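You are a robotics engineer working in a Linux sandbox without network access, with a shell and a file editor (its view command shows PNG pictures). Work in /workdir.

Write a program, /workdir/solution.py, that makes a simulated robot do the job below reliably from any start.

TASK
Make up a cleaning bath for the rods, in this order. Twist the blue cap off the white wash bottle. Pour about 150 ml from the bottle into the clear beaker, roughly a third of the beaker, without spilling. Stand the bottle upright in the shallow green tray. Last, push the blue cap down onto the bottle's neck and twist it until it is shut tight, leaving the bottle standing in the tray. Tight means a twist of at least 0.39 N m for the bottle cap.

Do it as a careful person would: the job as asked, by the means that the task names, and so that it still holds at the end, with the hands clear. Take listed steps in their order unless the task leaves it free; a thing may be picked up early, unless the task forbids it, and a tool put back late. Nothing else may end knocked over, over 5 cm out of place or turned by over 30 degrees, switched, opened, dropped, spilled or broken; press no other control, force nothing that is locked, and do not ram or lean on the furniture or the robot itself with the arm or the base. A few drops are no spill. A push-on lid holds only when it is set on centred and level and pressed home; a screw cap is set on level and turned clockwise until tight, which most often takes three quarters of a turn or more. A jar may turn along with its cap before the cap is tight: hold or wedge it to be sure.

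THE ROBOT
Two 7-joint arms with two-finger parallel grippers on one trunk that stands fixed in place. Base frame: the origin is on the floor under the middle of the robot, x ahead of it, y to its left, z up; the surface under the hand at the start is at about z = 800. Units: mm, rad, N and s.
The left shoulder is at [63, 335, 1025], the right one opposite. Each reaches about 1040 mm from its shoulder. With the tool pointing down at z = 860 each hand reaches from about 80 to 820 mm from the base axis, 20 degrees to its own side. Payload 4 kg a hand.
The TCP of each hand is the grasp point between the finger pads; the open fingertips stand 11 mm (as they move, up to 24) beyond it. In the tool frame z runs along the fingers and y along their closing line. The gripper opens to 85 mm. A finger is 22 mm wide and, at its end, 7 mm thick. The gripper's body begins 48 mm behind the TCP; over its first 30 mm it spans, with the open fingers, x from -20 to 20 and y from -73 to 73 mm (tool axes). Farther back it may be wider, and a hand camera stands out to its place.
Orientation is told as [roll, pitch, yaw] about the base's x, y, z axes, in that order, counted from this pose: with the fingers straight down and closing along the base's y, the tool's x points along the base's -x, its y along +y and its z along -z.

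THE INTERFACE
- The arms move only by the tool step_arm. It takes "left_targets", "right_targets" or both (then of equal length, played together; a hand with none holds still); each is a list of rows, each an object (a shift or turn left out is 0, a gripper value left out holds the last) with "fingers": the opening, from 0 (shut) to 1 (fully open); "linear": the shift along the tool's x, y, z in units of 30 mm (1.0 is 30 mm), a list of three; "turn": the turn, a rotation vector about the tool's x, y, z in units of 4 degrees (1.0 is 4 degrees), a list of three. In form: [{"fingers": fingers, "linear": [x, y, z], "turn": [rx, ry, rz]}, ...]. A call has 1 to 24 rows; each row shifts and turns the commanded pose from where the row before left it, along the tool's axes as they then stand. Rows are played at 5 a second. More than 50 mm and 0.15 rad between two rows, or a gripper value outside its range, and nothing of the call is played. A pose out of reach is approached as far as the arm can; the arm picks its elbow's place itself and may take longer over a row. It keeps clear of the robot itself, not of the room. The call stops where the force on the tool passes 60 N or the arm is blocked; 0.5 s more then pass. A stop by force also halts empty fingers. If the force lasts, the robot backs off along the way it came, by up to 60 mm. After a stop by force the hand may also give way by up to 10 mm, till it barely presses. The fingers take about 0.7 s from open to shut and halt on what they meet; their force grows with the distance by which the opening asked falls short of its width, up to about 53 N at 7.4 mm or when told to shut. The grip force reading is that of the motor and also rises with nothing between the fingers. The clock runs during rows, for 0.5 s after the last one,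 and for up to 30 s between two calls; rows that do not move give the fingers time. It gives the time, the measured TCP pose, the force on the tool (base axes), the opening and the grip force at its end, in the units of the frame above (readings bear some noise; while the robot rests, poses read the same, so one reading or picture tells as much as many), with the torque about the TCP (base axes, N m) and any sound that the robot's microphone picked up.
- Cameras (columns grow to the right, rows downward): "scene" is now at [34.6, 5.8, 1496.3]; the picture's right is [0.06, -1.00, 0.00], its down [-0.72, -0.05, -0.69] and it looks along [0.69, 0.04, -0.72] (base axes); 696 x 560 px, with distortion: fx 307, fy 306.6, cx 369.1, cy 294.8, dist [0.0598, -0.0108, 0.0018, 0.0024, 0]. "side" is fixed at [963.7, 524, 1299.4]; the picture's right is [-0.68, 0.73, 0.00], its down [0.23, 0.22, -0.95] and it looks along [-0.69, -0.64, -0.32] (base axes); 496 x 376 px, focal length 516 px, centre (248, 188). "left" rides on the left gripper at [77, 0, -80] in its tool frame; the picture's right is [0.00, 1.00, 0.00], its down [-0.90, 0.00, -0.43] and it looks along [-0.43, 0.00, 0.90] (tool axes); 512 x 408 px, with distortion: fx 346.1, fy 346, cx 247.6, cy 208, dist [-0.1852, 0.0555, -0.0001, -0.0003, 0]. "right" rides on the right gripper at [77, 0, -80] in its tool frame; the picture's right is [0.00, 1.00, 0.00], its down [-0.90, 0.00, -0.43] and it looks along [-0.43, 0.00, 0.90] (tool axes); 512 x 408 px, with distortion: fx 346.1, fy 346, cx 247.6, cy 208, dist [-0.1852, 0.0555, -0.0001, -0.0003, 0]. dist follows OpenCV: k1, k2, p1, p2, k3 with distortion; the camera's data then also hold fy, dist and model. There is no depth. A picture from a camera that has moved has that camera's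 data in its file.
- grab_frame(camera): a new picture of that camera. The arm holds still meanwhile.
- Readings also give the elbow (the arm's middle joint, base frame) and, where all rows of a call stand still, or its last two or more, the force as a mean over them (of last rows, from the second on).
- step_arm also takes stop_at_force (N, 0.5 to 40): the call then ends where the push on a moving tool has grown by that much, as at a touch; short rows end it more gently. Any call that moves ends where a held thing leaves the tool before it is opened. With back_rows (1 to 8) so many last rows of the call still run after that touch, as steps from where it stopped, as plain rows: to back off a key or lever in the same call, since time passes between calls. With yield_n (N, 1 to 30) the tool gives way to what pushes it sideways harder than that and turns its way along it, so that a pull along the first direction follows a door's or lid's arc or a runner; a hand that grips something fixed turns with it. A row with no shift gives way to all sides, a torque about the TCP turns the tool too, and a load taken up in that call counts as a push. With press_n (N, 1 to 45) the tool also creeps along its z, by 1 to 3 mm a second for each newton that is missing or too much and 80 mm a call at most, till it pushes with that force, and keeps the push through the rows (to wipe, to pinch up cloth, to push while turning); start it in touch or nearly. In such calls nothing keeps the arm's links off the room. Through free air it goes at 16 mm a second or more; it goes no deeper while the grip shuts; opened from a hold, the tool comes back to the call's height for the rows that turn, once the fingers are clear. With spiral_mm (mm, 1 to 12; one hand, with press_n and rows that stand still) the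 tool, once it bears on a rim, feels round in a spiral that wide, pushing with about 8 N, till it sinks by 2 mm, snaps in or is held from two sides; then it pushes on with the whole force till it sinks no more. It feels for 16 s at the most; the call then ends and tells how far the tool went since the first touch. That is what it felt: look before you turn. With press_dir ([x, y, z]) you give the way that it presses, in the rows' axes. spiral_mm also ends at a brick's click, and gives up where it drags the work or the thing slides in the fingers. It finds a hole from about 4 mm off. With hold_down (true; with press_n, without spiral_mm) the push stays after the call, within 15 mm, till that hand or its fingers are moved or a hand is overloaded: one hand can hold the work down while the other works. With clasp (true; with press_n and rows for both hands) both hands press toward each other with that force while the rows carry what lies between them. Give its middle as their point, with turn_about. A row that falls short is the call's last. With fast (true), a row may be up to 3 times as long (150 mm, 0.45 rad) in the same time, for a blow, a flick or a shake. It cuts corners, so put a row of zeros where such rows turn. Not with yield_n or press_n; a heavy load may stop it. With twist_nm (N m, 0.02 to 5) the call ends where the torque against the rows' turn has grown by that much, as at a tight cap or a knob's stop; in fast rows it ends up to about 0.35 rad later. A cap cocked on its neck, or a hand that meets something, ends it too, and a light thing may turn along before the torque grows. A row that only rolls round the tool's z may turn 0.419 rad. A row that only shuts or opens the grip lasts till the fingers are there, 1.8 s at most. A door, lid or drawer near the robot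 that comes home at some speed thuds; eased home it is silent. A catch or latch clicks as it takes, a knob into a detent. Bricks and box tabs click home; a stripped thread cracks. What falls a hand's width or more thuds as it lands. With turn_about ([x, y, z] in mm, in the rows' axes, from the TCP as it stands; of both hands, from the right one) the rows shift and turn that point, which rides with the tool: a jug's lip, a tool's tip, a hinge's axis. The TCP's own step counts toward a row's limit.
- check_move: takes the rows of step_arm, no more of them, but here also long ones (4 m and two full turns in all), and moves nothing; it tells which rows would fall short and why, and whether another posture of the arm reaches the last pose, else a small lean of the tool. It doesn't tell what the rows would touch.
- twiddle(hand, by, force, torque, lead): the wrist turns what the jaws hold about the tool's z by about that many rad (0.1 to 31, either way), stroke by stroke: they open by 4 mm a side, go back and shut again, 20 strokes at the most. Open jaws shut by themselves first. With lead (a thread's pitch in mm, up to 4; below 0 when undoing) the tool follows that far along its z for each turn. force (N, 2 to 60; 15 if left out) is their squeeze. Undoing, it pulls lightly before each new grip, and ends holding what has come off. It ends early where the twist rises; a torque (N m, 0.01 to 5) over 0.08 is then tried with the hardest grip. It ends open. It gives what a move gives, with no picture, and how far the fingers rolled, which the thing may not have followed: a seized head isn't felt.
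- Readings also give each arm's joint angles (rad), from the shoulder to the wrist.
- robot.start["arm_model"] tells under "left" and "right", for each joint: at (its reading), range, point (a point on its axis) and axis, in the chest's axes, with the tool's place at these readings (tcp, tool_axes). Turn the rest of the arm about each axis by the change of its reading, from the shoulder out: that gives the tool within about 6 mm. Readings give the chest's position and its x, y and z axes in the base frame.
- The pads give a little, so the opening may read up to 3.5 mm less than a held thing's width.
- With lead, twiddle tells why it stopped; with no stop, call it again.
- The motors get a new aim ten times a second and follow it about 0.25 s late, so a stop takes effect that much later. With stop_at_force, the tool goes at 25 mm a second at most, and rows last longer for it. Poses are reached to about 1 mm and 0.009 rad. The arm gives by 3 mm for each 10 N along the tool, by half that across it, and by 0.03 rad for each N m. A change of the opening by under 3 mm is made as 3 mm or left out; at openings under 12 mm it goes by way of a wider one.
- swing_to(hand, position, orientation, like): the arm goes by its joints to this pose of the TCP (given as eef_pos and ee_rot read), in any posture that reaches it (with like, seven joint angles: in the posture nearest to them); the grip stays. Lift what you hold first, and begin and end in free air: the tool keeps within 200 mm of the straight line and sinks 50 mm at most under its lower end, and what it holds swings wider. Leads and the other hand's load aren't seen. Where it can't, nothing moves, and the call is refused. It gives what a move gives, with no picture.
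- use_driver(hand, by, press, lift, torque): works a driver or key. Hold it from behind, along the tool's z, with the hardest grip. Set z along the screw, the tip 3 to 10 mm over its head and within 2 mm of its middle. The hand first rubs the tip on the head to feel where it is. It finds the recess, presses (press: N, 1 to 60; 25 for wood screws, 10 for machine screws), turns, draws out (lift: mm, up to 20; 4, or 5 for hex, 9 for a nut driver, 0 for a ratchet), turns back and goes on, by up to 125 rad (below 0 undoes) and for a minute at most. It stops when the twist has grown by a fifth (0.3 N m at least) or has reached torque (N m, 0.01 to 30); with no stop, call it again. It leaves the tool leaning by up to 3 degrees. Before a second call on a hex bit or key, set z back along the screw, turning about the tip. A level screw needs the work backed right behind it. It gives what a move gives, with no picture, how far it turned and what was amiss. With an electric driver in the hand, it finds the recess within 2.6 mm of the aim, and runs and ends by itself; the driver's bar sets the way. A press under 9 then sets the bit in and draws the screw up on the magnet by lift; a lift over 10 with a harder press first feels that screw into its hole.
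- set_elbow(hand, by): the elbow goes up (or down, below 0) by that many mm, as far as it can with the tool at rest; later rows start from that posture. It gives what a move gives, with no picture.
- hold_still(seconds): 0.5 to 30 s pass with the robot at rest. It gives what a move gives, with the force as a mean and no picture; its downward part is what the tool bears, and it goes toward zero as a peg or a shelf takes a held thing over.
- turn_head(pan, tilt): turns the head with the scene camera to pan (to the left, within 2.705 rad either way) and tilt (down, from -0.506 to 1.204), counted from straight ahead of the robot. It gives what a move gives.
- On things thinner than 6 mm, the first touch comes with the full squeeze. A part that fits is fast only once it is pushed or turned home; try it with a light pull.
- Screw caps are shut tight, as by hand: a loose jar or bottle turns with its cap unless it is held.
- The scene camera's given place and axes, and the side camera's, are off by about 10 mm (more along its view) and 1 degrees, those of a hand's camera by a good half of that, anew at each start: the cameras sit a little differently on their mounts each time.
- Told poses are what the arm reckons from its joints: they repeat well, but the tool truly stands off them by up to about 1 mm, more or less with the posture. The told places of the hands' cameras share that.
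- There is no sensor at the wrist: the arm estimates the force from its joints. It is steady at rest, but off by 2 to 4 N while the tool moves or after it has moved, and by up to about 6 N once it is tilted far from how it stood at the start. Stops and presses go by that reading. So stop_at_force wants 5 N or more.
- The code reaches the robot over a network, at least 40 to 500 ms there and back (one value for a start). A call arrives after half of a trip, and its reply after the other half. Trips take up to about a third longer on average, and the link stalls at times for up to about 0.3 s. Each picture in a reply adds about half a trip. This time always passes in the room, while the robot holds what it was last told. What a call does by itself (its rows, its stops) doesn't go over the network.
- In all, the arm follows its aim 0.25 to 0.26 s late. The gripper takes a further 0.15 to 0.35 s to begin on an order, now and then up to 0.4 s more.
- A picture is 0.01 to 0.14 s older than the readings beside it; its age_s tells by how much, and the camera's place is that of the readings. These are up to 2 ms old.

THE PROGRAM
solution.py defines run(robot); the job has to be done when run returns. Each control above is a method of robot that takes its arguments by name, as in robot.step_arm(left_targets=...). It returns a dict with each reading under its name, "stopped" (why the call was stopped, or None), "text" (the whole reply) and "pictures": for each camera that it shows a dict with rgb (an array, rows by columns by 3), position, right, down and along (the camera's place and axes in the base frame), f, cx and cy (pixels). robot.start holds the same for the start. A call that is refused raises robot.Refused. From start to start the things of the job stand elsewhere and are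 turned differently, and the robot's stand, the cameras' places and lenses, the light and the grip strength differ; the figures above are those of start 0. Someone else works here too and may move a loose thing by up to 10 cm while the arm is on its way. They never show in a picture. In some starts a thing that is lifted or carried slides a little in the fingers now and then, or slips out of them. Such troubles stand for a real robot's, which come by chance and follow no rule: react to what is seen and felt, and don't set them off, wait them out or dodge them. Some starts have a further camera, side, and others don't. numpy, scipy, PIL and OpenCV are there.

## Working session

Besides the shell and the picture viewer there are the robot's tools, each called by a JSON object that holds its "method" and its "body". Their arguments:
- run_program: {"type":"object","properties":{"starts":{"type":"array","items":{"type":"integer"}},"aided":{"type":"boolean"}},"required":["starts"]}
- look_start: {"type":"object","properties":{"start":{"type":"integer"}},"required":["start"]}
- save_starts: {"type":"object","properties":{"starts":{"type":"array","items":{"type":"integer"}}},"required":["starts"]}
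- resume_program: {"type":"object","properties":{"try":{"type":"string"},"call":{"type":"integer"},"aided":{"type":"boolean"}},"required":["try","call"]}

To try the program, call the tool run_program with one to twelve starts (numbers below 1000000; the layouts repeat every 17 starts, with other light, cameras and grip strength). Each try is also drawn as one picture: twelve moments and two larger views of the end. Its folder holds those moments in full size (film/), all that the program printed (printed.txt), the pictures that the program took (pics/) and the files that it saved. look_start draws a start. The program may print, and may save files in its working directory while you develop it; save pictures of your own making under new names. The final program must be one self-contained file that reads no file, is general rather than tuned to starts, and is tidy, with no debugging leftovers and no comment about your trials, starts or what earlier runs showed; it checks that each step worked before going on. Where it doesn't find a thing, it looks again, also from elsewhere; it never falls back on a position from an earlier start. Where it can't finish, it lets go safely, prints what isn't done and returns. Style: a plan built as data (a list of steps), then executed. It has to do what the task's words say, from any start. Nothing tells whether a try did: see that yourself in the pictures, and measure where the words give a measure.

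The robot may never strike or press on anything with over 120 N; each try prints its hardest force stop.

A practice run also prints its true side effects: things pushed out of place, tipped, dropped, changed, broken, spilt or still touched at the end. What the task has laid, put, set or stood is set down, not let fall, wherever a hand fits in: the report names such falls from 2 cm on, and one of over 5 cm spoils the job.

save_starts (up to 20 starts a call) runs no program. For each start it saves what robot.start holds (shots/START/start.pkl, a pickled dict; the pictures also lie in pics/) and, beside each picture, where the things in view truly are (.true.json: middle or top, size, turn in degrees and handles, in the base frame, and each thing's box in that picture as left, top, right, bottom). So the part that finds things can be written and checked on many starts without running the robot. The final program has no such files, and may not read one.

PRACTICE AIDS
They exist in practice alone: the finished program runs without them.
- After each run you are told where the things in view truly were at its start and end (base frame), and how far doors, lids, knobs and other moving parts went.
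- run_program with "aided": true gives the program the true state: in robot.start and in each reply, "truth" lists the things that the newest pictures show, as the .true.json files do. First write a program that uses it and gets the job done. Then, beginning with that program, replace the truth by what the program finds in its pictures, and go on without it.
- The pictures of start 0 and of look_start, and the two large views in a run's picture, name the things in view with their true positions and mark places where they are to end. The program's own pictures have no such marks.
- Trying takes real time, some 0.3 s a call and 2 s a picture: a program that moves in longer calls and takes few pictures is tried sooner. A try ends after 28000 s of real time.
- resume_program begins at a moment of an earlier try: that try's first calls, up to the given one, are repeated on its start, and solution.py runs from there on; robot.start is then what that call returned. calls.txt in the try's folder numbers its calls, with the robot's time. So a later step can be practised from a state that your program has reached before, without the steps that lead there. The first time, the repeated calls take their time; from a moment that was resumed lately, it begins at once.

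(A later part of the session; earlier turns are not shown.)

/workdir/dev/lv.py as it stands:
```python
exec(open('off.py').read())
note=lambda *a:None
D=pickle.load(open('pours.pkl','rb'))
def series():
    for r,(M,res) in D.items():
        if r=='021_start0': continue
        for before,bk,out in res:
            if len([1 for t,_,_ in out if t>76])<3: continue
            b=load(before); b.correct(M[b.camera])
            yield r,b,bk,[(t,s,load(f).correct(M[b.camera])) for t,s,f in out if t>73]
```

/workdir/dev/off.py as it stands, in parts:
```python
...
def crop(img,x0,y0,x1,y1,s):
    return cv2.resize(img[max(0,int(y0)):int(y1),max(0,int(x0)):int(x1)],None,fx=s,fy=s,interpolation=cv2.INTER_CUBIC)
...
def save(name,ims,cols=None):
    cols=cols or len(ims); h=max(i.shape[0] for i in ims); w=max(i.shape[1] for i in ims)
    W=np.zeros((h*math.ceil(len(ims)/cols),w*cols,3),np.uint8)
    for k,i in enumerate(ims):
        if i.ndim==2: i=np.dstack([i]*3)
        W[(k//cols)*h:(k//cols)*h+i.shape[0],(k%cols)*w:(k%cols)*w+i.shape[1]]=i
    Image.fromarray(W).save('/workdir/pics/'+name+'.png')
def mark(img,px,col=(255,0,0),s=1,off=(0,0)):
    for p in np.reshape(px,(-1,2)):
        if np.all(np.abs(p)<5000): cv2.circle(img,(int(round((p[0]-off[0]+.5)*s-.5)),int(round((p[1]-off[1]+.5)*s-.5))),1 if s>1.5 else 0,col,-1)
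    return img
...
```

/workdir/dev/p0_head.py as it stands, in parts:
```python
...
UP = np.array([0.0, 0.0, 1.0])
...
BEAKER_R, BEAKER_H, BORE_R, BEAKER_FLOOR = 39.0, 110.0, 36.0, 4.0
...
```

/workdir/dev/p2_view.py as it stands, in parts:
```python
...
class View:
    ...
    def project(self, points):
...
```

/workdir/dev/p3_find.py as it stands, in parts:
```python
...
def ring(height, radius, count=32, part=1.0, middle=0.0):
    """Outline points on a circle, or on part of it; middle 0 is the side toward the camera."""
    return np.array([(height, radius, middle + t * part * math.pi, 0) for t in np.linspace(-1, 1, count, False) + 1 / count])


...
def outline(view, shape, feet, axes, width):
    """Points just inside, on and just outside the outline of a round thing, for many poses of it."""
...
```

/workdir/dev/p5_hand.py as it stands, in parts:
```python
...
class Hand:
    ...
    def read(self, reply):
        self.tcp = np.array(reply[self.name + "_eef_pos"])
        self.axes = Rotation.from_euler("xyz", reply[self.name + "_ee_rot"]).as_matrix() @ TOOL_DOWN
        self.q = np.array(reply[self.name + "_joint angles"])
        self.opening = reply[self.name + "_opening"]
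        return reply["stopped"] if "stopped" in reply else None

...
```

{"method": "run_program", "body": {"starts": [37411,40812,44213,47614,51015,57800,612005,680007,748011,816003,884012,952014], "aided": true}}

```text
start 37411: the program ran to its end; ended at 369 s after 205 calls; force stops 0; side effects: none; picture: runs/030_start37411/film.png
truly, at the start (base frame, mm): tool wash bottle middle [601.0, 1.0, 894.0], turned 66.0 degrees; cleaning beaker middle [738.0, 41.0, 855.0], turned -74.0 degrees; green rod tray top [559.0, -173.0, 804.0], turned -73.0 degrees; bottle cap middle [601.0, 1.0, 983.0], turned 66.0 degrees; carbide rod blank middle [469.0, -377.0, 894.0], turned 180.0 degrees; carbide rod blank middle [385.0, -376.0, 894.0], turned 180.0 degrees; oil felt tin middle [516.0, 180.0, 808.0], turned 180.0 degrees; carbide rod blank middle [385.0, -418.0, 894.0], turned -110.0 degrees; green rod tray middle [559.0, -173.0, 808.0], turned -73.0 degrees; felt oiling block middle [526.0, 300.0, 812.0], turned -165.0 degrees; carbide rod blank middle [385.0, -460.0, 894.0], turned -40.0 degrees; aluminium rod pallet middle [432.0, -419.0, 833.0], turned 180.0 degrees; bench brush middle [567.0, 397.0, 822.0], turned -160.0 degrees; ruby tipped master pin middle [325.0, -450.0, 852.0], turned 180.0 degrees; rubber stamp middle [350.0, 450.0, 839.0], turned -100.0 degrees; master pin stand middle [325.0, -450.0, 820.0], turned 180.0 degrees
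truly, at the end (base frame, mm): tool wash bottle middle [562.0, -177.0, 903.0], turned 45.0 degrees; cleaning beaker middle [738.0, 41.0, 855.0], turned -74.0 degrees; green rod tray top [559.0, -173.0, 804.0], turned -73.0 degrees; bottle cap middle [562.0, -177.0, 992.0], turned -17.0 degrees; carbide rod blank middle [385.0, -376.0, 894.0], turned 180.0 degrees; carbide rod blank middle [469.0, -377.0, 894.0], turned 180.0 degrees; carbide rod blank middle [385.0, -418.0, 894.0], turned -110.0 degrees; green rod tray middle [559.0, -173.0, 808.0], turned -73.0 degrees; carbide rod blank middle [385.0, -460.0, 894.0], turned -40.0 degrees; aluminium rod pallet middle [432.0, -419.0, 833.0], turned 180.0 degrees; ruby tipped master pin middle [325.0, -450.0, 852.0], turned 180.0 degrees; steel setting block middle [732.0, -232.0, 811.0], turned 180.0 degrees; master pin stand middle [325.0, -450.0, 820.0], turned 180.0 degrees; oil felt tin middle [516.0, 180.0, 808.0], turned 180.0 degrees
truly, parts that move: station power selector turns from 0 (shut) to 60 (open) degrees: 60 at the start, 60 to 60 on the way, 60 at the end; reset button slides from 0 (shut) to 4 (open) mm: -0 at the start, -0 to -0 on the way, -0 at the end; demag button slides from 0 (shut) to 4 (open) mm: -0 at the start, -0 to -0 on the way, -0 at the end; demagnetiser lid turns from 0 (shut) to 105 (open) degrees: -0 at the start, -0 to -0 on the way, -0 at the end; stop button slides from 0 (shut) to 4 (open) mm: -0 at the start, -0 to -0 on the way, -0 at the end; blow button slides from 0 (shut) to 4 (open) mm: -0 at the start, -0 to -0 on the way, -0 at the end; machine hatch door slides from 0 (shut) to 370 (open) mm: 0 at the start, 0 to 0 on the way, 0 at the end
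Done, with about 157 ml in the beaker.

start 40812: the program ran to its end; ended at 340 s after 183 calls; force stops 0; side effects: none; picture: runs/030_start40812/film.png
truly, at the start (base frame, mm): tool wash bottle middle [629.0, -154.0, 894.0], turned 175.0 degrees; cleaning beaker middle [685.0, 138.0, 855.0], turned -93.0 degrees; green rod tray top [342.0, -149.0, 804.0], turned -172.0 degrees; oil felt tin middle [330.0, 75.0, 808.0], turned 180.0 degrees; felt oiling block middle [340.0, 195.0, 812.0], turned -165.0 degrees; bottle cap middle [629.0, -154.0, 983.0], turned 175.0 degrees; carbide rod blank middle [385.0, -376.0, 894.0], turned 180.0 degrees; carbide rod blank middle [469.0, -377.0, 894.0], turned 180.0 degrees; green rod tray middle [342.0, -149.0, 808.0], turned -172.0 degrees; carbide rod blank middle [385.0, -418.0, 894.0], turned -110.0 degrees; carbide rod blank middle [385.0, -460.0, 894.0], turned -40.0 degrees; bench brush middle [567.0, 397.0, 822.0], turned -160.0 degrees; aluminium rod pallet middle [432.0, -419.0, 833.0], turned 180.0 degrees; ruby tipped master pin middle [325.0, -450.0, 852.0], turned 180.0 degrees
truly, at the end (base frame, mm): tool wash bottle middle [342.0, -150.0, 903.0], turned 150.0 degrees; cleaning beaker middle [685.0, 138.0, 855.0], turned -93.0 degrees; green rod tray top [342.0, -149.0, 804.0], turned -172.0 degrees; bottle cap middle [342.0, -150.0, 992.0], turned -154.0 degrees; green rod tray middle [342.0, -149.0, 808.0], turned -172.0 degrees; carbide rod blank middle [385.0, -376.0, 894.0], turned 180.0 degrees; oil felt tin middle [330.0, 75.0, 808.0], turned 180.0 degrees; carbide rod blank middle [385.0, -418.0, 894.0], turned -110.0 degrees; carbide rod blank middle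 [469.0, -377.0, 894.0], turned 180.0 degrees; carbide rod blank middle [385.0, -460.0, 894.0], turned -40.0 degrees; ruby tipped master pin middle [325.0, -450.0, 852.0], turned 180.0 degrees; aluminium rod pallet middle [432.0, -419.0, 833.0], turned 180.0 degrees; felt oiling block middle [340.0, 195.0, 812.0], turned -165.0 degrees; master pin stand middle [325.0, -450.0, 820.0], turned 180.0 degrees
truly, parts that move: station power selector turns from 0 (shut) to 60 (open) degrees: 60 at the start, 60 to 60 on the way, 60 at the end; ink pad lid turns from 0 (shut) to 180 (open) degrees: 180 at the start, 180 to 180 on the way, 180 at the end; demagnetiser lid turns from 0 (shut) to 105 (open) degrees: -0 at the start, -0 to -0 on the way, -0 at the end; reset button slides from 0 (shut) to 4 (open) mm: -0 at the start, -0 to -0 on the way, -0 at the end; demag button slides from 0 (shut) to 4 (open) mm: -0 at the start, -0 to -0 on the way, -0 at the end; blow button slides from 0 (shut) to 4 (open) mm: -0 at the start, -0 to -0 on the way, -0 at the end; stop button slides from 0 (shut) to 4 (open) mm: -0 at the start, -0 to -0 on the way, -0 at the end
Done, with about 160 ml in the beaker.

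start 44213: the program ran to its end; ended at 369 s after 189 calls; force stops 0; side effects: none; picture: runs/030_start44213/film.png
truly, at the start (base frame, mm): tool wash bottle middle [571.0, -189.0, 894.0], turned -16.0 degrees; cleaning beaker middle [670.0, 70.0, 855.0], turned 24.0 degrees; green rod tray top [406.0, -41.0, 804.0], turned 100.0 degrees; bottle cap middle [571.0, -189.0, 983.0], turned -16.0 degrees; carbide rod blank middle [419.0, -376.0, 894.0], turned 180.0 degrees; carbide rod blank middle [335.0, -376.0, 894.0], turned 180.0 degrees; carbide rod blank middle [335.0, -418.0, 894.0], turned -110.0 degrees; carbide rod blank middle [335.0, -460.0, 894.0], turned -40.0 degrees; aluminium rod pallet middle [382.0, -418.0, 833.0], turned 180.0 degrees; oil felt tin middle [312.0, 180.0, 808.0], turned 180.0 degrees; green rod tray middle [406.0, -41.0, 808.0], turned 100.0 degrees; ruby tipped master pin middle [275.0, -450.0, 852.0], turned 180.0 degrees; master pin stand middle [275.0, -450.0, 820.0], turned 180.0 degrees; felt oiling block middle [322.0, 300.0, 812.0], turned -165.0 degrees
truly, at the end (base frame, mm): tool wash bottle middle [406.0, -44.0, 903.0], turned -30.0 degrees; cleaning beaker middle [670.0, 70.0, 855.0], turned 24.0 degrees; green rod tray top [406.0, -41.0, 804.0], turned 100.0 degrees; bottle cap middle [406.0, -44.0, 992.0], turned 25.0 degrees; carbide rod blank middle [419.0, -376.0, 894.0], turned 180.0 degrees; carbide rod blank middle [335.0, -376.0, 894.0], turned 180.0 degrees; green rod tray middle [406.0, -41.0, 808.0], turned 100.0 degrees; carbide rod blank middle [335.0, -418.0, 894.0], turned -110.0 degrees; carbide rod blank middle [335.0, -460.0, 894.0], turned -40.0 degrees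; aluminium rod pallet middle [382.0, -418.0, 833.0], turned 180.0 degrees; oil felt tin middle [312.0, 180.0, 808.0], turned 180.0 degrees; ruby tipped master pin middle [275.0, -450.0, 852.0], turned 180.0 degrees; master pin stand middle [275.0, -450.0, 820.0], turned 180.0 degrees; felt oiling block middle [322.0, 300.0, 812.0], turned -165.0 degrees; steel setting block middle [682.0, -232.0, 811.0], turned 180.0 degrees
truly, parts that move: station power selector turns from 0 (shut) to 60 (open) degrees: 60 at the start, 60 to 60 on the way, 60 at the end; demag button slides from 0 (shut) to 4 (open) mm: -0 at the start, -0 to -0 on the way, -0 at the end; demagnetiser lid turns from 0 (shut) to 105 (open) degrees: -0 at the start, -0 to -0 on the way, -0 at the end; reset button slides from 0 (shut) to 4 (open) mm: -0 at the start, -0 to -0 on the way, -0 at the end; station emergency stop slides from 0 (shut) to 6 (open) mm: 0 at the start, 0 to 0 on the way, 0 at the end; stop button slides from 0 (shut) to 4 (open) mm: -0 at the start, -0 to -0 on the way, -0 at the end; blow button slides from 0 (shut) to 4 (open) mm: -0 at the start, -0 to -0 on the way, -0 at the end
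Done, with about 161 ml in the beaker.

start 47614: the program ran to its end; ended at 359 s after 186 calls; force stops 0; side effects: none; picture: runs/030_start47614/film.png
truly, at the start (base frame, mm): tool wash bottle middle [487.0, -134.0, 894.0], turned -127.0 degrees; cleaning beaker middle [388.0, 190.0, 855.0], turned -4.0 degrees; green rod tray top [324.0, -80.0, 804.0], turned -26.0 degrees; bottle cap middle [487.0, -134.0, 983.0], turned -127.0 degrees; carbide rod blank middle [419.0, -326.0, 894.0], turned -180.0 degrees; carbide rod blank middle [335.0, -326.0, 894.0], turned -180.0 degrees; carbide rod blank middle [335.0, -368.0, 894.0], turned -110.0 degrees; carbide rod blank middle [335.0, -410.0, 894.0], turned -40.0 degrees; felt oiling block middle [290.0, 246.0, 812.0], turned -165.0 degrees; oil felt tin middle [280.0, 126.0, 808.0], turned -180.0 degrees; aluminium rod pallet middle [382.0, -368.0, 833.0], turned -180.0 degrees; ruby tipped master pin middle [275.0, -400.0, 852.0], turned -180.0 degrees; master pin stand middle [275.0, -400.0, 820.0], turned -180.0 degrees; green rod tray middle [324.0, -80.0, 808.0], turned -26.0 degrees; bench brush middle [517.0, 447.0, 822.0], turned -160.0 degrees
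truly, at the end (base frame, mm): tool wash bottle middle [323.0, -81.0, 903.0], turned -157.0 degrees; cleaning beaker middle [388.0, 190.0, 855.0], turned -4.0 degrees; green rod tray top [324.0, -80.0, 804.0], turned -26.0 degrees; bottle cap middle [323.0, -81.0, 992.0], turned -154.0 degrees; green rod tray middle [324.0, -80.0, 808.0], turned -26.0 degrees; oil felt tin middle [280.0, 126.0, 808.0], turned -180.0 degrees; carbide rod blank middle [335.0, -326.0, 894.0], turned -180.0 degrees; carbide rod blank middle [419.0, -326.0, 894.0], turned -180.0 degrees; carbide rod blank middle [335.0, -368.0, 894.0], turned -110.0 degrees; felt oiling block middle [290.0, 246.0, 812.0], turned -165.0 degrees; aluminium rod pallet middle [382.0, -368.0, 833.0], turned -180.0 degrees; carbide rod blank middle [335.0, -410.0, 894.0], turned -40.0 degrees
truly, parts that move: demag button slides from 0 (shut) to 4 (open) mm: -0 at the start, -0 to -0 on the way, -0 at the end; reset button slides from 0 (shut) to 4 (open) mm: -0 at the start, -0 to -0 on the way, -0 at the end; station power selector turns from 0 (shut) to 60 (open) degrees: 60 at the start, 60 to 60 on the way, 60 at the end; demagnetiser lid turns from 0 (shut) to 105 (open) degrees: -0 at the start, -0 to -0 on the way, -0 at the end; machine hatch door slides from 0 (shut) to 370 (open) mm: 0 at the start, 0 to 0 on the way, 0 at the end
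Done, with about 150 ml in the beaker.

start 51015: the program ran to its end; ended at 402 s after 184 calls; force stops 0; side effects: none; picture: runs/030_start51015/film.png
truly, at the start (base frame, mm): tool wash bottle middle [559.0, 14.0, 894.0], turned -83.0 degrees; cleaning beaker middle [675.0, 23.0, 855.0], turned 116.0 degrees; green rod tray top [367.0, -202.0, 804.0], turned -95.0 degrees; bottle cap middle [559.0, 14.0, 983.0], turned -83.0 degrees; green rod tray middle [367.0, -202.0, 808.0], turned -95.0 degrees; oil felt tin middle [457.0, 130.0, 808.0], turned 180.0 degrees; felt oiling block middle [467.0, 250.0, 812.0], turned -165.0 degrees; carbide rod blank middle [385.0, -426.0, 894.0], turned 180.0 degrees; carbide rod blank middle [469.0, -427.0, 894.0], turned 180.0 degrees; carbide rod blank middle [385.0, -468.0, 894.0], turned -110.0 degrees; rubber stamp middle [350.0, 400.0, 839.0], turned -100.0 degrees; bench brush middle [567.0, 347.0, 822.0], turned -160.0 degrees
truly, at the end (base frame, mm): tool wash bottle middle [368.0, -203.0, 903.0], turned -120.0 degrees; cleaning beaker middle [675.0, 23.0, 855.0], turned 116.0 degrees; green rod tray top [367.0, -202.0, 804.0], turned -95.0 degrees; bottle cap middle [368.0, -203.0, 992.0], turned 112.0 degrees; green rod tray middle [367.0, -202.0, 808.0], turned -95.0 degrees; carbide rod blank middle [385.0, -426.0, 894.0], turned 180.0 degrees; carbide rod blank middle [385.0, -468.0, 894.0], turned -110.0 degrees; carbide rod blank middle [469.0, -427.0, 894.0], turned 180.0 degrees; carbide rod blank middle [385.0, -510.0, 894.0], turned -40.0 degrees; aluminium rod pallet middle [432.0, -469.0, 833.0], turned 180.0 degrees; ruby tipped master pin middle [325.0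, -500.0, 852.0], turned 180.0 degrees; oil felt tin middle [457.0, 130.0, 808.0], turned 180.0 degrees; master pin stand middle [325.0, -500.0, 820.0], turned 180.0 degrees
truly, parts that move: ink pad lid turns from 0 (shut) to 180 (open) degrees: 180 at the start, 180 to 180 on the way, 180 at the end; station power selector turns from 0 (shut) to 60 (open) degrees: 60 at the start, 60 to 60 on the way, 60 at the end; demag button slides from 0 (shut) to 4 (open) mm: -0 at the start, -0 to -0 on the way, -0 at the end; reset button slides from 0 (shut) to 4 (open) mm: -0 at the start, -0 to -0 on the way, -0 at the end; stop button slides from 0 (shut) to 4 (open) mm: -0 at the start, -0 to -0 on the way, -0 at the end; blow button slides from 0 (shut) to 4 (open) mm: -0 at the start, -0 to -0 on the way, -0 at the end; demagnetiser lid turns from 0 (shut) to 105 (open) degrees: -0 at the start, -0 to -0 on the way, -0 at the end
Done, with about 159 ml in the beaker.

start 57800: the program ran to its end; ended at 358 s after 198 calls; force stops 0; side effects: none; picture: runs/030_start57800/film.png
truly, at the start (base frame, mm): tool wash bottle middle [663.0, 4.0, 894.0], turned 134.0 degrees; cleaning beaker middle [425.0, 145.0, 855.0], turned -22.0 degrees; green rod tray top [423.0, -112.0, 804.0], turned -90.0 degrees; oil felt tin middle [316.0, 180.0, 808.0], turned 180.0 degrees; carbide rod blank middle [335.0, -376.0, 894.0], turned 180.0 degrees; carbide rod blank middle [419.0, -376.0, 894.0], turned 180.0 degrees; felt oiling block middle [326.0, 300.0, 812.0], turned -165.0 degrees; bottle cap middle [663.0, 4.0, 983.0], turned 134.0 degrees; carbide rod blank middle [335.0, -418.0, 894.0], turned -110.0 degrees; green rod tray middle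 [423.0, -112.0, 808.0], turned -90.0 degrees; carbide rod blank middle [335.0, -460.0, 894.0], turned -40.0 degrees
truly, at the end (base frame, mm): tool wash bottle middle [422.0, -114.0, 903.0], turned 180.0 degrees; cleaning beaker middle [425.0, 145.0, 855.0], turned -22.0 degrees; green rod tray top [423.0, -112.0, 804.0], turned -90.0 degrees; bottle cap middle [422.0, -114.0, 992.0], turned -91.0 degrees; carbide rod blank middle [419.0, -376.0, 894.0], turned 180.0 degrees; carbide rod blank middle [335.0, -376.0, 894.0], turned 180.0 degrees; green rod tray middle [423.0, -112.0, 808.0], turned -90.0 degrees; carbide rod blank middle [335.0, -418.0, 894.0], turned -110.0 degrees; aluminium rod pallet middle [382.0, -418.0, 833.0], turned 180.0 degrees; carbide rod blank middle [335.0, -460.0, 894.0], turned -40.0 degrees; oil felt tin middle [316.0, 180.0, 808.0], turned 180.0 degrees; steel setting block middle [682.0, -232.0, 811.0], turned 180.0 degrees; ruby tipped master pin middle [275.0, -450.0, 852.0], turned 180.0 degrees; master pin stand middle [275.0, -450.0, 820.0], turned 180.0 degrees; felt oiling block middle [326.0, 300.0, 812.0], turned -165.0 degrees
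truly, parts that move: station power selector turns from 0 (shut) to 60 (open) degrees: 60 at the start, 60 to 60 on the way, 60 at the end; demagnetiser lid turns from 0 (shut) to 105 (open) degrees: -0 at the start, -0 to -0 on the way, -0 at the end; ink pad lid turns from 0 (shut) to 180 (open) degrees: 180 at the start, 180 to 180 on the way, 180 at the end; reset button slides from 0 (shut) to 4 (open) mm: -0 at the start, -0 to -0 on the way, -0 at the end; demag button slides from 0 (shut) to 4 (open) mm: -0 at the start, -0 to -0 on the way, -0 at the end; stop button slides from 0 (shut) to 4 (open) mm: -0 at the start, -0 to -0 on the way, -0 at the end; blow button slides from 0 (shut) to 4 (open) mm: -0 at the start, -0 to -0 on the way, -0 at the end; station emergency stop slides from 0 (shut) to 6 (open) mm: 0 at the start, 0 to 0 on the way, 0 at the end
Done, with about 154 ml in the beaker.

start 612005: the program ran to its end; ended at 341 s after 184 calls; force stops 0; side effects: none; picture: runs/030_start612005/film.png
truly, at the start (base frame, mm): tool wash bottle middle [526.0, -188.0, 894.0], turned 95.0 degrees; cleaning beaker middle [585.0, 73.0, 855.0], turned 16.0 degrees; green rod tray top [392.0, -172.0, 804.0], turned -109.0 degrees; bottle cap middle [526.0, -188.0, 983.0], turned 95.0 degrees; carbide rod blank middle [419.0, -376.0, 894.0], turned 180.0 degrees; carbide rod blank middle [335.0, -376.0, 894.0], turned 180.0 degrees; carbide rod blank middle [335.0, -418.0, 894.0], turned -110.0 degrees; felt oiling block middle [290.0, 128.0, 812.0], turned -165.0 degrees; carbide rod blank middle [335.0, -460.0, 894.0], turned -40.0 degrees; oil felt tin middle [280.0, 8.0, 808.0], turned 180.0 degrees; aluminium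 rod pallet middle [382.0, -418.0, 833.0], turned 180.0 degrees; green rod tray middle [392.0, -172.0, 808.0], turned -109.0 degrees; ruby tipped master pin middle [275.0, -450.0, 852.0], turned 180.0 degrees; master pin stand middle [275.0, -450.0, 820.0], turned 180.0 degrees
truly, at the end (base frame, mm): tool wash bottle middle [393.0, -172.0, 903.0], turned 78.0 degrees; cleaning beaker middle [585.0, 73.0, 855.0], turned 16.0 degrees; green rod tray top [392.0, -172.0, 804.0], turned -109.0 degrees; bottle cap middle [393.0, -172.0, 992.0], turned -102.0 degrees; carbide rod blank middle [335.0, -376.0, 894.0], turned 180.0 degrees; carbide rod blank middle [335.0, -418.0, 894.0], turned -110.0 degrees; carbide rod blank middle [419.0, -376.0, 894.0], turned 180.0 degrees; carbide rod blank middle [335.0, -460.0, 894.0], turned -40.0 degrees; aluminium rod pallet middle [382.0, -418.0, 833.0], turned 180.0 degrees; green rod tray middle [392.0, -172.0, 808.0], turned -109.0 degrees; ruby tipped master pin middle [275.0, -450.0, 852.0], turned 180.0 degrees; master pin stand middle [275.0, -450.0, 820.0], turned 180.0 degrees; oil felt tin middle [280.0, 8.0, 808.0], turned 180.0 degrees; felt oiling block middle [290.0, 128.0, 812.0], turned -165.0 degrees; steel setting block middle [682.0, -232.0, 811.0], turned 180.0 degrees
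truly, parts that move: station power selector turns from 0 (shut) to 60 (open) degrees: 60 at the start, 60 to 60 on the way, 60 at the end; demag button slides from 0 (shut) to 4 (open) mm: -0 at the start, -0 to -0 on the way, -0 at the end; demagnetiser lid turns from 0 (shut) to 105 (open) degrees: -0 at the start, -0 to -0 on the way, -0 at the end; reset button slides from 0 (shut) to 4 (open) mm: -0 at the start, -0 to -0 on the way, -0 at the end; machine hatch door slides from 0 (shut) to 370 (open) mm: 0 at the start, 0 to 0 on the way, 0 at the end
Done, with about 155 ml in the beaker.

start 680007: the program ran to its end; ended at 326 s after 197 calls; force stops 0; side effects: none; picture: runs/030_start680007/film.png
truly, at the start (base frame, mm): tool wash bottle middle [559.0, -232.0, 894.0], turned 133.0 degrees; cleaning beaker middle [594.0, -85.0, 855.0], turned -115.0 degrees; green rod tray top [376.0, -158.0, 804.0], turned -175.0 degrees; bottle cap middle [559.0, -232.0, 983.0], turned 133.0 degrees; carbide rod blank middle [385.0, -426.0, 894.0], turned 180.0 degrees; carbide rod blank middle [469.0, -427.0, 894.0], turned 180.0 degrees; carbide rod blank middle [385.0, -468.0, 894.0], turned -110.0 degrees; carbide rod blank middle [385.0, -510.0, 894.0], turned -40.0 degrees; aluminium rod pallet middle [432.0, -469.0, 833.0], turned 180.0 degrees; felt oiling block middle [340.0, 98.0, 812.0], turned -165.0 degrees; ruby tipped master pin middle [325.0, -500.0, 852.0], turned 180.0 degrees; oil felt tin middle [330.0, -22.0, 808.0], turned 180.0 degrees; master pin stand middle [325.0, -500.0, 820.0], turned 180.0 degrees; green rod tray middle [376.0, -158.0, 808.0], turned -175.0 degrees; bench brush middle [567.0, 347.0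, 822.0], turned -160.0 degrees
truly, at the end (base frame, mm): tool wash bottle middle [375.0, -157.0, 903.0], turned 165.0 degrees; cleaning beaker middle [594.0, -85.0, 855.0], turned -115.0 degrees; green rod tray top [376.0, -158.0, 804.0], turned -175.0 degrees; bottle cap middle [375.0, -157.0, 992.0], turned 77.0 degrees; carbide rod blank middle [385.0, -426.0, 894.0], turned 180.0 degrees; carbide rod blank middle [469.0, -427.0, 894.0], turned 180.0 degrees; green rod tray middle [376.0, -158.0, 808.0], turned -175.0 degrees; carbide rod blank middle [385.0, -468.0, 894.0], turned -110.0 degrees; carbide rod blank middle [385.0, -510.0, 894.0], turned -40.0 degrees; aluminium rod pallet middle [432.0, -469.0, 833.0], turned 180.0 degrees; oil felt tin middle [330.0, -22.0, 808.0], turned 180.0 degrees; ruby tipped master pin middle [325.0, -500.0, 852.0], turned 180.0 degrees; master pin stand middle [325.0, -500.0, 820.0], turned 180.0 degrees; felt oiling block middle [340.0, 98.0, 812.0], turned -165.0 degrees; steel setting block middle [732.0, -282.0, 811.0], turned 180.0 degrees
truly, parts that move: station power selector turns from 0 (shut) to 60 (open) degrees: 60 at the start, 60 to 60 on the way, 60 at the end; ink pad lid turns from 0 (shut) to 180 (open) degrees: 180 at the start, 180 to 180 on the way, 180 at the end; demagnetiser lid turns from 0 (shut) to 105 (open) degrees: -0 at the start, -0 to -0 on the way, -0 at the end
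Done, with about 150 ml in the beaker.

start 748011: the program ran to its end; ended at 370 s after 200 calls; force stops 0; side effects: none; picture: runs/030_start748011/film.png
truly, at the start (base frame, mm): tool wash bottle middle [601.0, 1.0, 894.0], turned 66.0 degrees; cleaning beaker middle [738.0, 41.0, 855.0], turned -74.0 degrees; green rod tray top [559.0, -173.0, 804.0], turned -73.0 degrees; bottle cap middle [601.0, 1.0, 983.0], turned 66.0 degrees; carbide rod blank middle [385.0, -376.0, 894.0], turned 180.0 degrees; carbide rod blank middle [469.0, -377.0, 894.0], turned 180.0 degrees; carbide rod blank middle [385.0, -418.0, 894.0], turned -110.0 degrees; green rod tray middle [559.0, -173.0, 808.0], turned -73.0 degrees; carbide rod blank middle [385.0, -460.0, 894.0], turned -40.0 degrees; aluminium rod pallet middle [432.0, -419.0, 833.0], turned 180.0 degrees; ruby tipped master pin middle [325.0, -450.0, 852.0], turned 180.0 degrees; master pin stand middle [325.0, -450.0, 820.0], turned 180.0 degrees; oil felt tin middle [516.0, 180.0, 808.0], turned 180.0 degrees; steel setting block middle [732.0, -232.0, 811.0], turned 180.0 degrees; felt oiling block middle [526.0, 300.0, 812.0], turned -165.0 degrees
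truly, at the end (base frame, mm): tool wash bottle middle [559.0, -175.0, 903.0], turned 50.0 degrees; cleaning beaker middle [738.0, 41.0, 855.0], turned -74.0 degrees; green rod tray top [559.0, -173.0, 804.0], turned -73.0 degrees; bottle cap middle [559.0, -175.0, 992.0], turned 9.0 degrees; carbide rod blank middle [385.0, -376.0, 894.0], turned 180.0 degrees; carbide rod blank middle [469.0, -377.0, 894.0], turned 180.0 degrees; carbide rod blank middle [385.0, -418.0, 894.0], turned -110.0 degrees; carbide rod blank middle [385.0, -460.0, 894.0], turned -40.0 degrees; green rod tray middle [559.0, -173.0, 808.0], turned -73.0 degrees; aluminium rod pallet middle [432.0, -419.0, 833.0], turned 180.0 degrees; ruby tipped master pin middle [325.0, -450.0, 852.0], turned 180.0 degrees; steel setting block middle [732.0, -232.0, 811.0], turned 180.0 degrees; master pin stand middle [325.0, -450.0, 820.0], turned 180.0 degrees; oil felt tin middle [516.0, 180.0, 808.0], turned 180.0 degrees
truly, parts that move: station power selector turns from 0 (shut) to 60 (open) degrees: 60 at the start, 60 to 60 on the way, 60 at the end; reset button slides from 0 (shut) to 4 (open) mm: -0 at the start, -0 to -0 on the way, -0 at the end; demag button slides from 0 (shut) to 4 (open) mm: -0 at the start, -0 to -0 on the way, -0 at the end; demagnetiser lid turns from 0 (shut) to 105 (open) degrees: -0 at the start, -0 to -0 on the way, -0 at the end; stop button slides from 0 (shut) to 4 (open) mm: -0 at the start, -0 to -0 on the way, -0 at the end; blow button slides from 0 (shut) to 4 (open) mm: -0 at the start, -0 to -0 on the way, -0 at the end; machine hatch door slides from 0 (shut) to 370 (open) mm: 0 at the start, 0 to 0 on the way, 0 at the end
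Done, with about 159 ml in the beaker.

start 816003: the program ran to its end; ended at 357 s after 200 calls; force stops 0; side effects: none; picture: runs/030_start816003/film.png
truly, at the start (base frame, mm): tool wash bottle middle [788.0, -75.0, 894.0], turned -36.0 degrees; cleaning beaker middle [656.0, 110.0, 855.0], turned -143.0 degrees; green rod tray top [562.0, -111.0, 804.0], turned 113.0 degrees; carbide rod blank middle [385.0, -376.0, 894.0], turned -180.0 degrees; carbide rod blank middle [385.0, -418.0, 894.0], turned -110.0 degrees; carbide rod blank middle [469.0, -376.0, 894.0], turned -180.0 degrees; oil felt tin middle [376.0, 180.0, 808.0], turned -180.0 degrees; carbide rod blank middle [385.0, -460.0, 894.0], turned -40.0 degrees; felt oiling block middle [386.0, 300.0, 812.0], turned -165.0 degrees; aluminium rod pallet middle [432.0, -418.0, 833.0], turned -180.0 degrees; ruby tipped master pin middle [325.0, -450.0, 852.0], turned -180.0 degrees
truly, at the end (base frame, mm): tool wash bottle middle [562.0, -115.0, 903.0], turned -35.0 degrees; cleaning beaker middle [656.0, 110.0, 855.0], turned -143.0 degrees; green rod tray top [562.0, -111.0, 804.0], turned 113.0 degrees; bottle cap middle [562.0, -115.0, 992.0], turned 14.0 degrees; carbide rod blank middle [469.0, -376.0, 894.0], turned -180.0 degrees; carbide rod blank middle [385.0, -376.0, 894.0], turned -180.0 degrees; carbide rod blank middle [385.0, -418.0, 894.0], turned -110.0 degrees; green rod tray middle [562.0, -111.0, 808.0], turned 113.0 degrees; carbide rod blank middle [385.0, -460.0, 894.0], turned -40.0 degrees; aluminium rod pallet middle [432.0, -418.0, 833.0], turned -180.0 degrees; ruby tipped master pin middle [325.0, -450.0, 852.0], turned -180.0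 degrees; steel setting block middle [732.0, -232.0, 811.0], turned -180.0 degrees; master pin stand middle [325.0, -450.0, 820.0], turned -180.0 degrees; oil felt tin middle [376.0, 180.0, 808.0], turned -180.0 degrees
truly, parts that move: station power selector turns from 0 (shut) to 60 (open) degrees: 60 at the start, 60 to 60 on the way, 60 at the end; demagnetiser lid turns from 0 (shut) to 105 (open) degrees: -0 at the start, -0 to -0 on the way, -0 at the end; station emergency stop slides from 0 (shut) to 6 (open) mm: 0 at the start, 0 to 0 on the way, 0 at the end; reset button slides from 0 (shut) to 4 (open) mm: -0 at the start, -0 to -0 on the way, -0 at the end; demag button slides from 0 (shut) to 4 (open) mm: -0 at the start, -0 to -0 on the way, -0 at the end; stop button slides from 0 (shut) to 4 (open) mm: -0 at the start, -0 to -0 on the way, -0 at the end; ink pad lid turns from 0 (shut) to 180 (open) degrees: 180 at the start, 180 to 180 on the way, 180 at the end; blow button slides from 0 (shut) to 4 (open) mm: -0 at the start, -0 to -0 on the way, -0 at the end
Done, with about 148 ml in the beaker.

start 884012: the program ran to its end; ended at 360 s after 185 calls; force stops 0; side effects: none; picture: runs/030_start884012/film.png
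truly, at the start (base frame, mm): tool wash bottle middle [629.0, -154.0, 894.0], turned 175.0 degrees; cleaning beaker middle [685.0, 138.0, 855.0], turned -93.0 degrees; green rod tray top [342.0, -149.0, 804.0], turned -172.0 degrees; carbide rod blank middle [385.0, -376.0, 894.0], turned 180.0 degrees; carbide rod blank middle [469.0, -377.0, 894.0], turned 180.0 degrees; carbide rod blank middle [385.0, -418.0, 894.0], turned -110.0 degrees; bottle cap middle [629.0, -154.0, 983.0], turned 175.0 degrees; carbide rod blank middle [385.0, -460.0, 894.0], turned -40.0 degrees; aluminium rod pallet middle [432.0, -419.0, 833.0], turned 180.0 degrees; ruby tipped master pin middle [325.0, -450.0, 852.0], turned 180.0 degrees; green rod tray middle [342.0, -149.0, 808.0], turned -172.0 degrees; master pin stand middle [325.0, -450.0, 820.0], turned 180.0 degrees; oil felt tin middle [330.0, 75.0, 808.0], turned 180.0 degrees; felt oiling block middle [340.0, 195.0, 812.0], turned -165.0 degrees
truly, at the end (base frame, mm): tool wash bottle middle [342.0, -152.0, 903.0], turned 146.0 degrees; cleaning beaker middle [685.0, 138.0, 855.0], turned -93.0 degrees; green rod tray top [342.0, -149.0, 804.0], turned -172.0 degrees; bottle cap middle [342.0, -152.0, 992.0], turned 114.0 degrees; green rod tray middle [342.0, -149.0, 808.0], turned -172.0 degrees; carbide rod blank middle [385.0, -376.0, 894.0], turned 180.0 degrees; oil felt tin middle [330.0, 75.0, 808.0], turned 180.0 degrees; carbide rod blank middle [385.0, -418.0, 894.0], turned -110.0 degrees; carbide rod blank middle [469.0, -377.0, 894.0], turned 180.0 degrees; carbide rod blank middle [385.0, -460.0, 894.0], turned -40.0 degrees; ruby tipped master pin middle [325.0, -450.0, 852.0], turned 180.0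 degrees; aluminium rod pallet middle [432.0, -419.0, 833.0], turned 180.0 degrees; felt oiling block middle [340.0, 195.0, 812.0], turned -165.0 degrees; master pin stand middle [325.0, -450.0, 820.0], turned 180.0 degrees
truly, parts that move: station power selector turns from 0 (shut) to 60 (open) degrees: 60 at the start, 60 to 60 on the way, 60 at the end; ink pad lid turns from 0 (shut) to 180 (open) degrees: 180 at the start, 180 to 180 on the way, 180 at the end; demagnetiser lid turns from 0 (shut) to 105 (open) degrees: -0 at the start, -0 to -0 on the way, -0 at the end; reset button slides from 0 (shut) to 4 (open) mm: -0 at the start, -0 to -0 on the way, -0 at the end; demag button slides from 0 (shut) to 4 (open) mm: -0 at the start, -0 to -0 on the way, -0 at the end; blow button slides from 0 (shut) to 4 (open) mm: -0 at the start, -0 to -0 on the way, -0 at the end; stop button slides from 0 (shut) to 4 (open) mm: -0 at the start, -0 to -0 on the way, -0 at the end
Done, with about 148 ml in the beaker.

start 952014: the program ran to its end; ended at 360 s after 182 calls; force stops 0; side effects: none; picture: runs/030_start952014/film.png
truly, at the start (base frame, mm): tool wash bottle middle [487.0, -134.0, 894.0], turned -127.0 degrees; cleaning beaker middle [388.0, 190.0, 855.0], turned -4.0 degrees; green rod tray top [324.0, -80.0, 804.0], turned -26.0 degrees; bottle cap middle [487.0, -134.0, 983.0], turned -127.0 degrees; carbide rod blank middle [335.0, -326.0, 894.0], turned 180.0 degrees; oil felt tin middle [280.0, 126.0, 808.0], turned 180.0 degrees; carbide rod blank middle [419.0, -326.0, 894.0], turned 180.0 degrees; felt oiling block middle [290.0, 246.0, 812.0], turned -165.0 degrees; carbide rod blank middle [335.0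, -368.0, 894.0], turned -110.0 degrees; carbide rod blank middle [335.0, -410.0, 894.0], turned -40.0 degrees; green rod tray middle [324.0, -80.0, 808.0], turned -26.0 degrees; aluminium rod pallet middle [382.0, -368.0, 833.0], turned 180.0 degrees; bench brush middle [517.0, 447.0, 822.0], turned -160.0 degrees; ruby tipped master pin middle [275.0, -400.0, 852.0], turned 180.0 degrees; master pin stand middle [275.0, -400.0, 820.0], turned 180.0 degrees
truly, at the end (base frame, mm): tool wash bottle middle [327.0, -80.0, 903.0], turned -154.0 degrees; cleaning beaker middle [388.0, 190.0, 855.0], turned -4.0 degrees; green rod tray top [324.0, -80.0, 804.0], turned -26.0 degrees; bottle cap middle [327.0, -80.0, 992.0], turned -137.0 degrees; carbide rod blank middle [335.0, -326.0, 894.0], turned 180.0 degrees; carbide rod blank middle [335.0, -368.0, 894.0], turned -110.0 degrees; green rod tray middle [324.0, -80.0, 808.0], turned -26.0 degrees; carbide rod blank middle [335.0, -410.0, 894.0], turned -40.0 degrees; carbide rod blank middle [419.0, -326.0, 894.0], turned 180.0 degrees; ruby tipped master pin middle [275.0, -400.0, 852.0], turned 180.0 degrees; oil felt tin middle [280.0, 126.0, 808.0], turned 180.0 degrees; aluminium rod pallet middle [382.0, -368.0, 833.0], turned 180.0 degrees; master pin stand middle [275.0, -400.0, 820.0], turned 180.0 degrees; felt oiling block middle [290.0, 246.0, 812.0], turned -165.0 degrees
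truly, parts that move: station power selector turns from 0 (shut) to 60 (open) degrees: 60 at the start, 60 to 60 on the way, 60 at the end; demag button slides from 0 (shut) to 4 (open) mm: -0 at the start, -0 to -0 on the way, -0 at the end; reset button slides from 0 (shut) to 4 (open) mm: -0 at the start, -0 to -0 on the way, -0 at the end; demagnetiser lid turns from 0 (shut) to 105 (open) degrees: -0 at the start, -0 to -0 on the way, -0 at the end; stop button slides from 0 (shut) to 4 (open) mm: -0 at the start, -0 to -0 on the way, -0 at the end; blow button slides from 0 (shut) to 4 (open) mm: -0 at the start, -0 to -0 on the way, -0 at the end
Done, with about 156 ml in the beaker.
```

```bash
cd /workdir/dev; python3 t_ds.py >/dev/null; cat > t_lv5.py <<'E'
exec(open('lv.py').read())
ims=[]
for r,b,bk,P in series():
    if not r.startswith(tuple(sys.argv[1:])): continue
    t,s,v=P[-1]
    c=b.project(bk+52*UP); k=300/np.linalg.norm(bk-b.origin)
    x0,y0=int(c[0]-60*k),int(c[1]-85*k); sc=2/k
    im=crop(v.rgb,x0,y0,x0+120*k,y0+170*k,sc).astype(float)
    lo,hi=np.percentile(im,[2,90]); im=np.clip((im-lo)/(hi-lo)*200+20,0,255).astype(np.uint8)
    h=BEAKER_FLOOR+150000/math.pi/BORE_R**2
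    mark(im,v.project(outline(v,ring(h,BORE_R,16),bk[None],UP,0)[1]),s=sc,off=(x0,y0))
    im=im[::-1,::-1].copy(); cv2.putText(im,f'{r[9:]} {s:.0f}',(2,18),0,0.6,(255,255,0),2); ims.append(im)
save('m',ims,8)
E
python3 t_lv5.py 029 030
```

```text
(no output)
```

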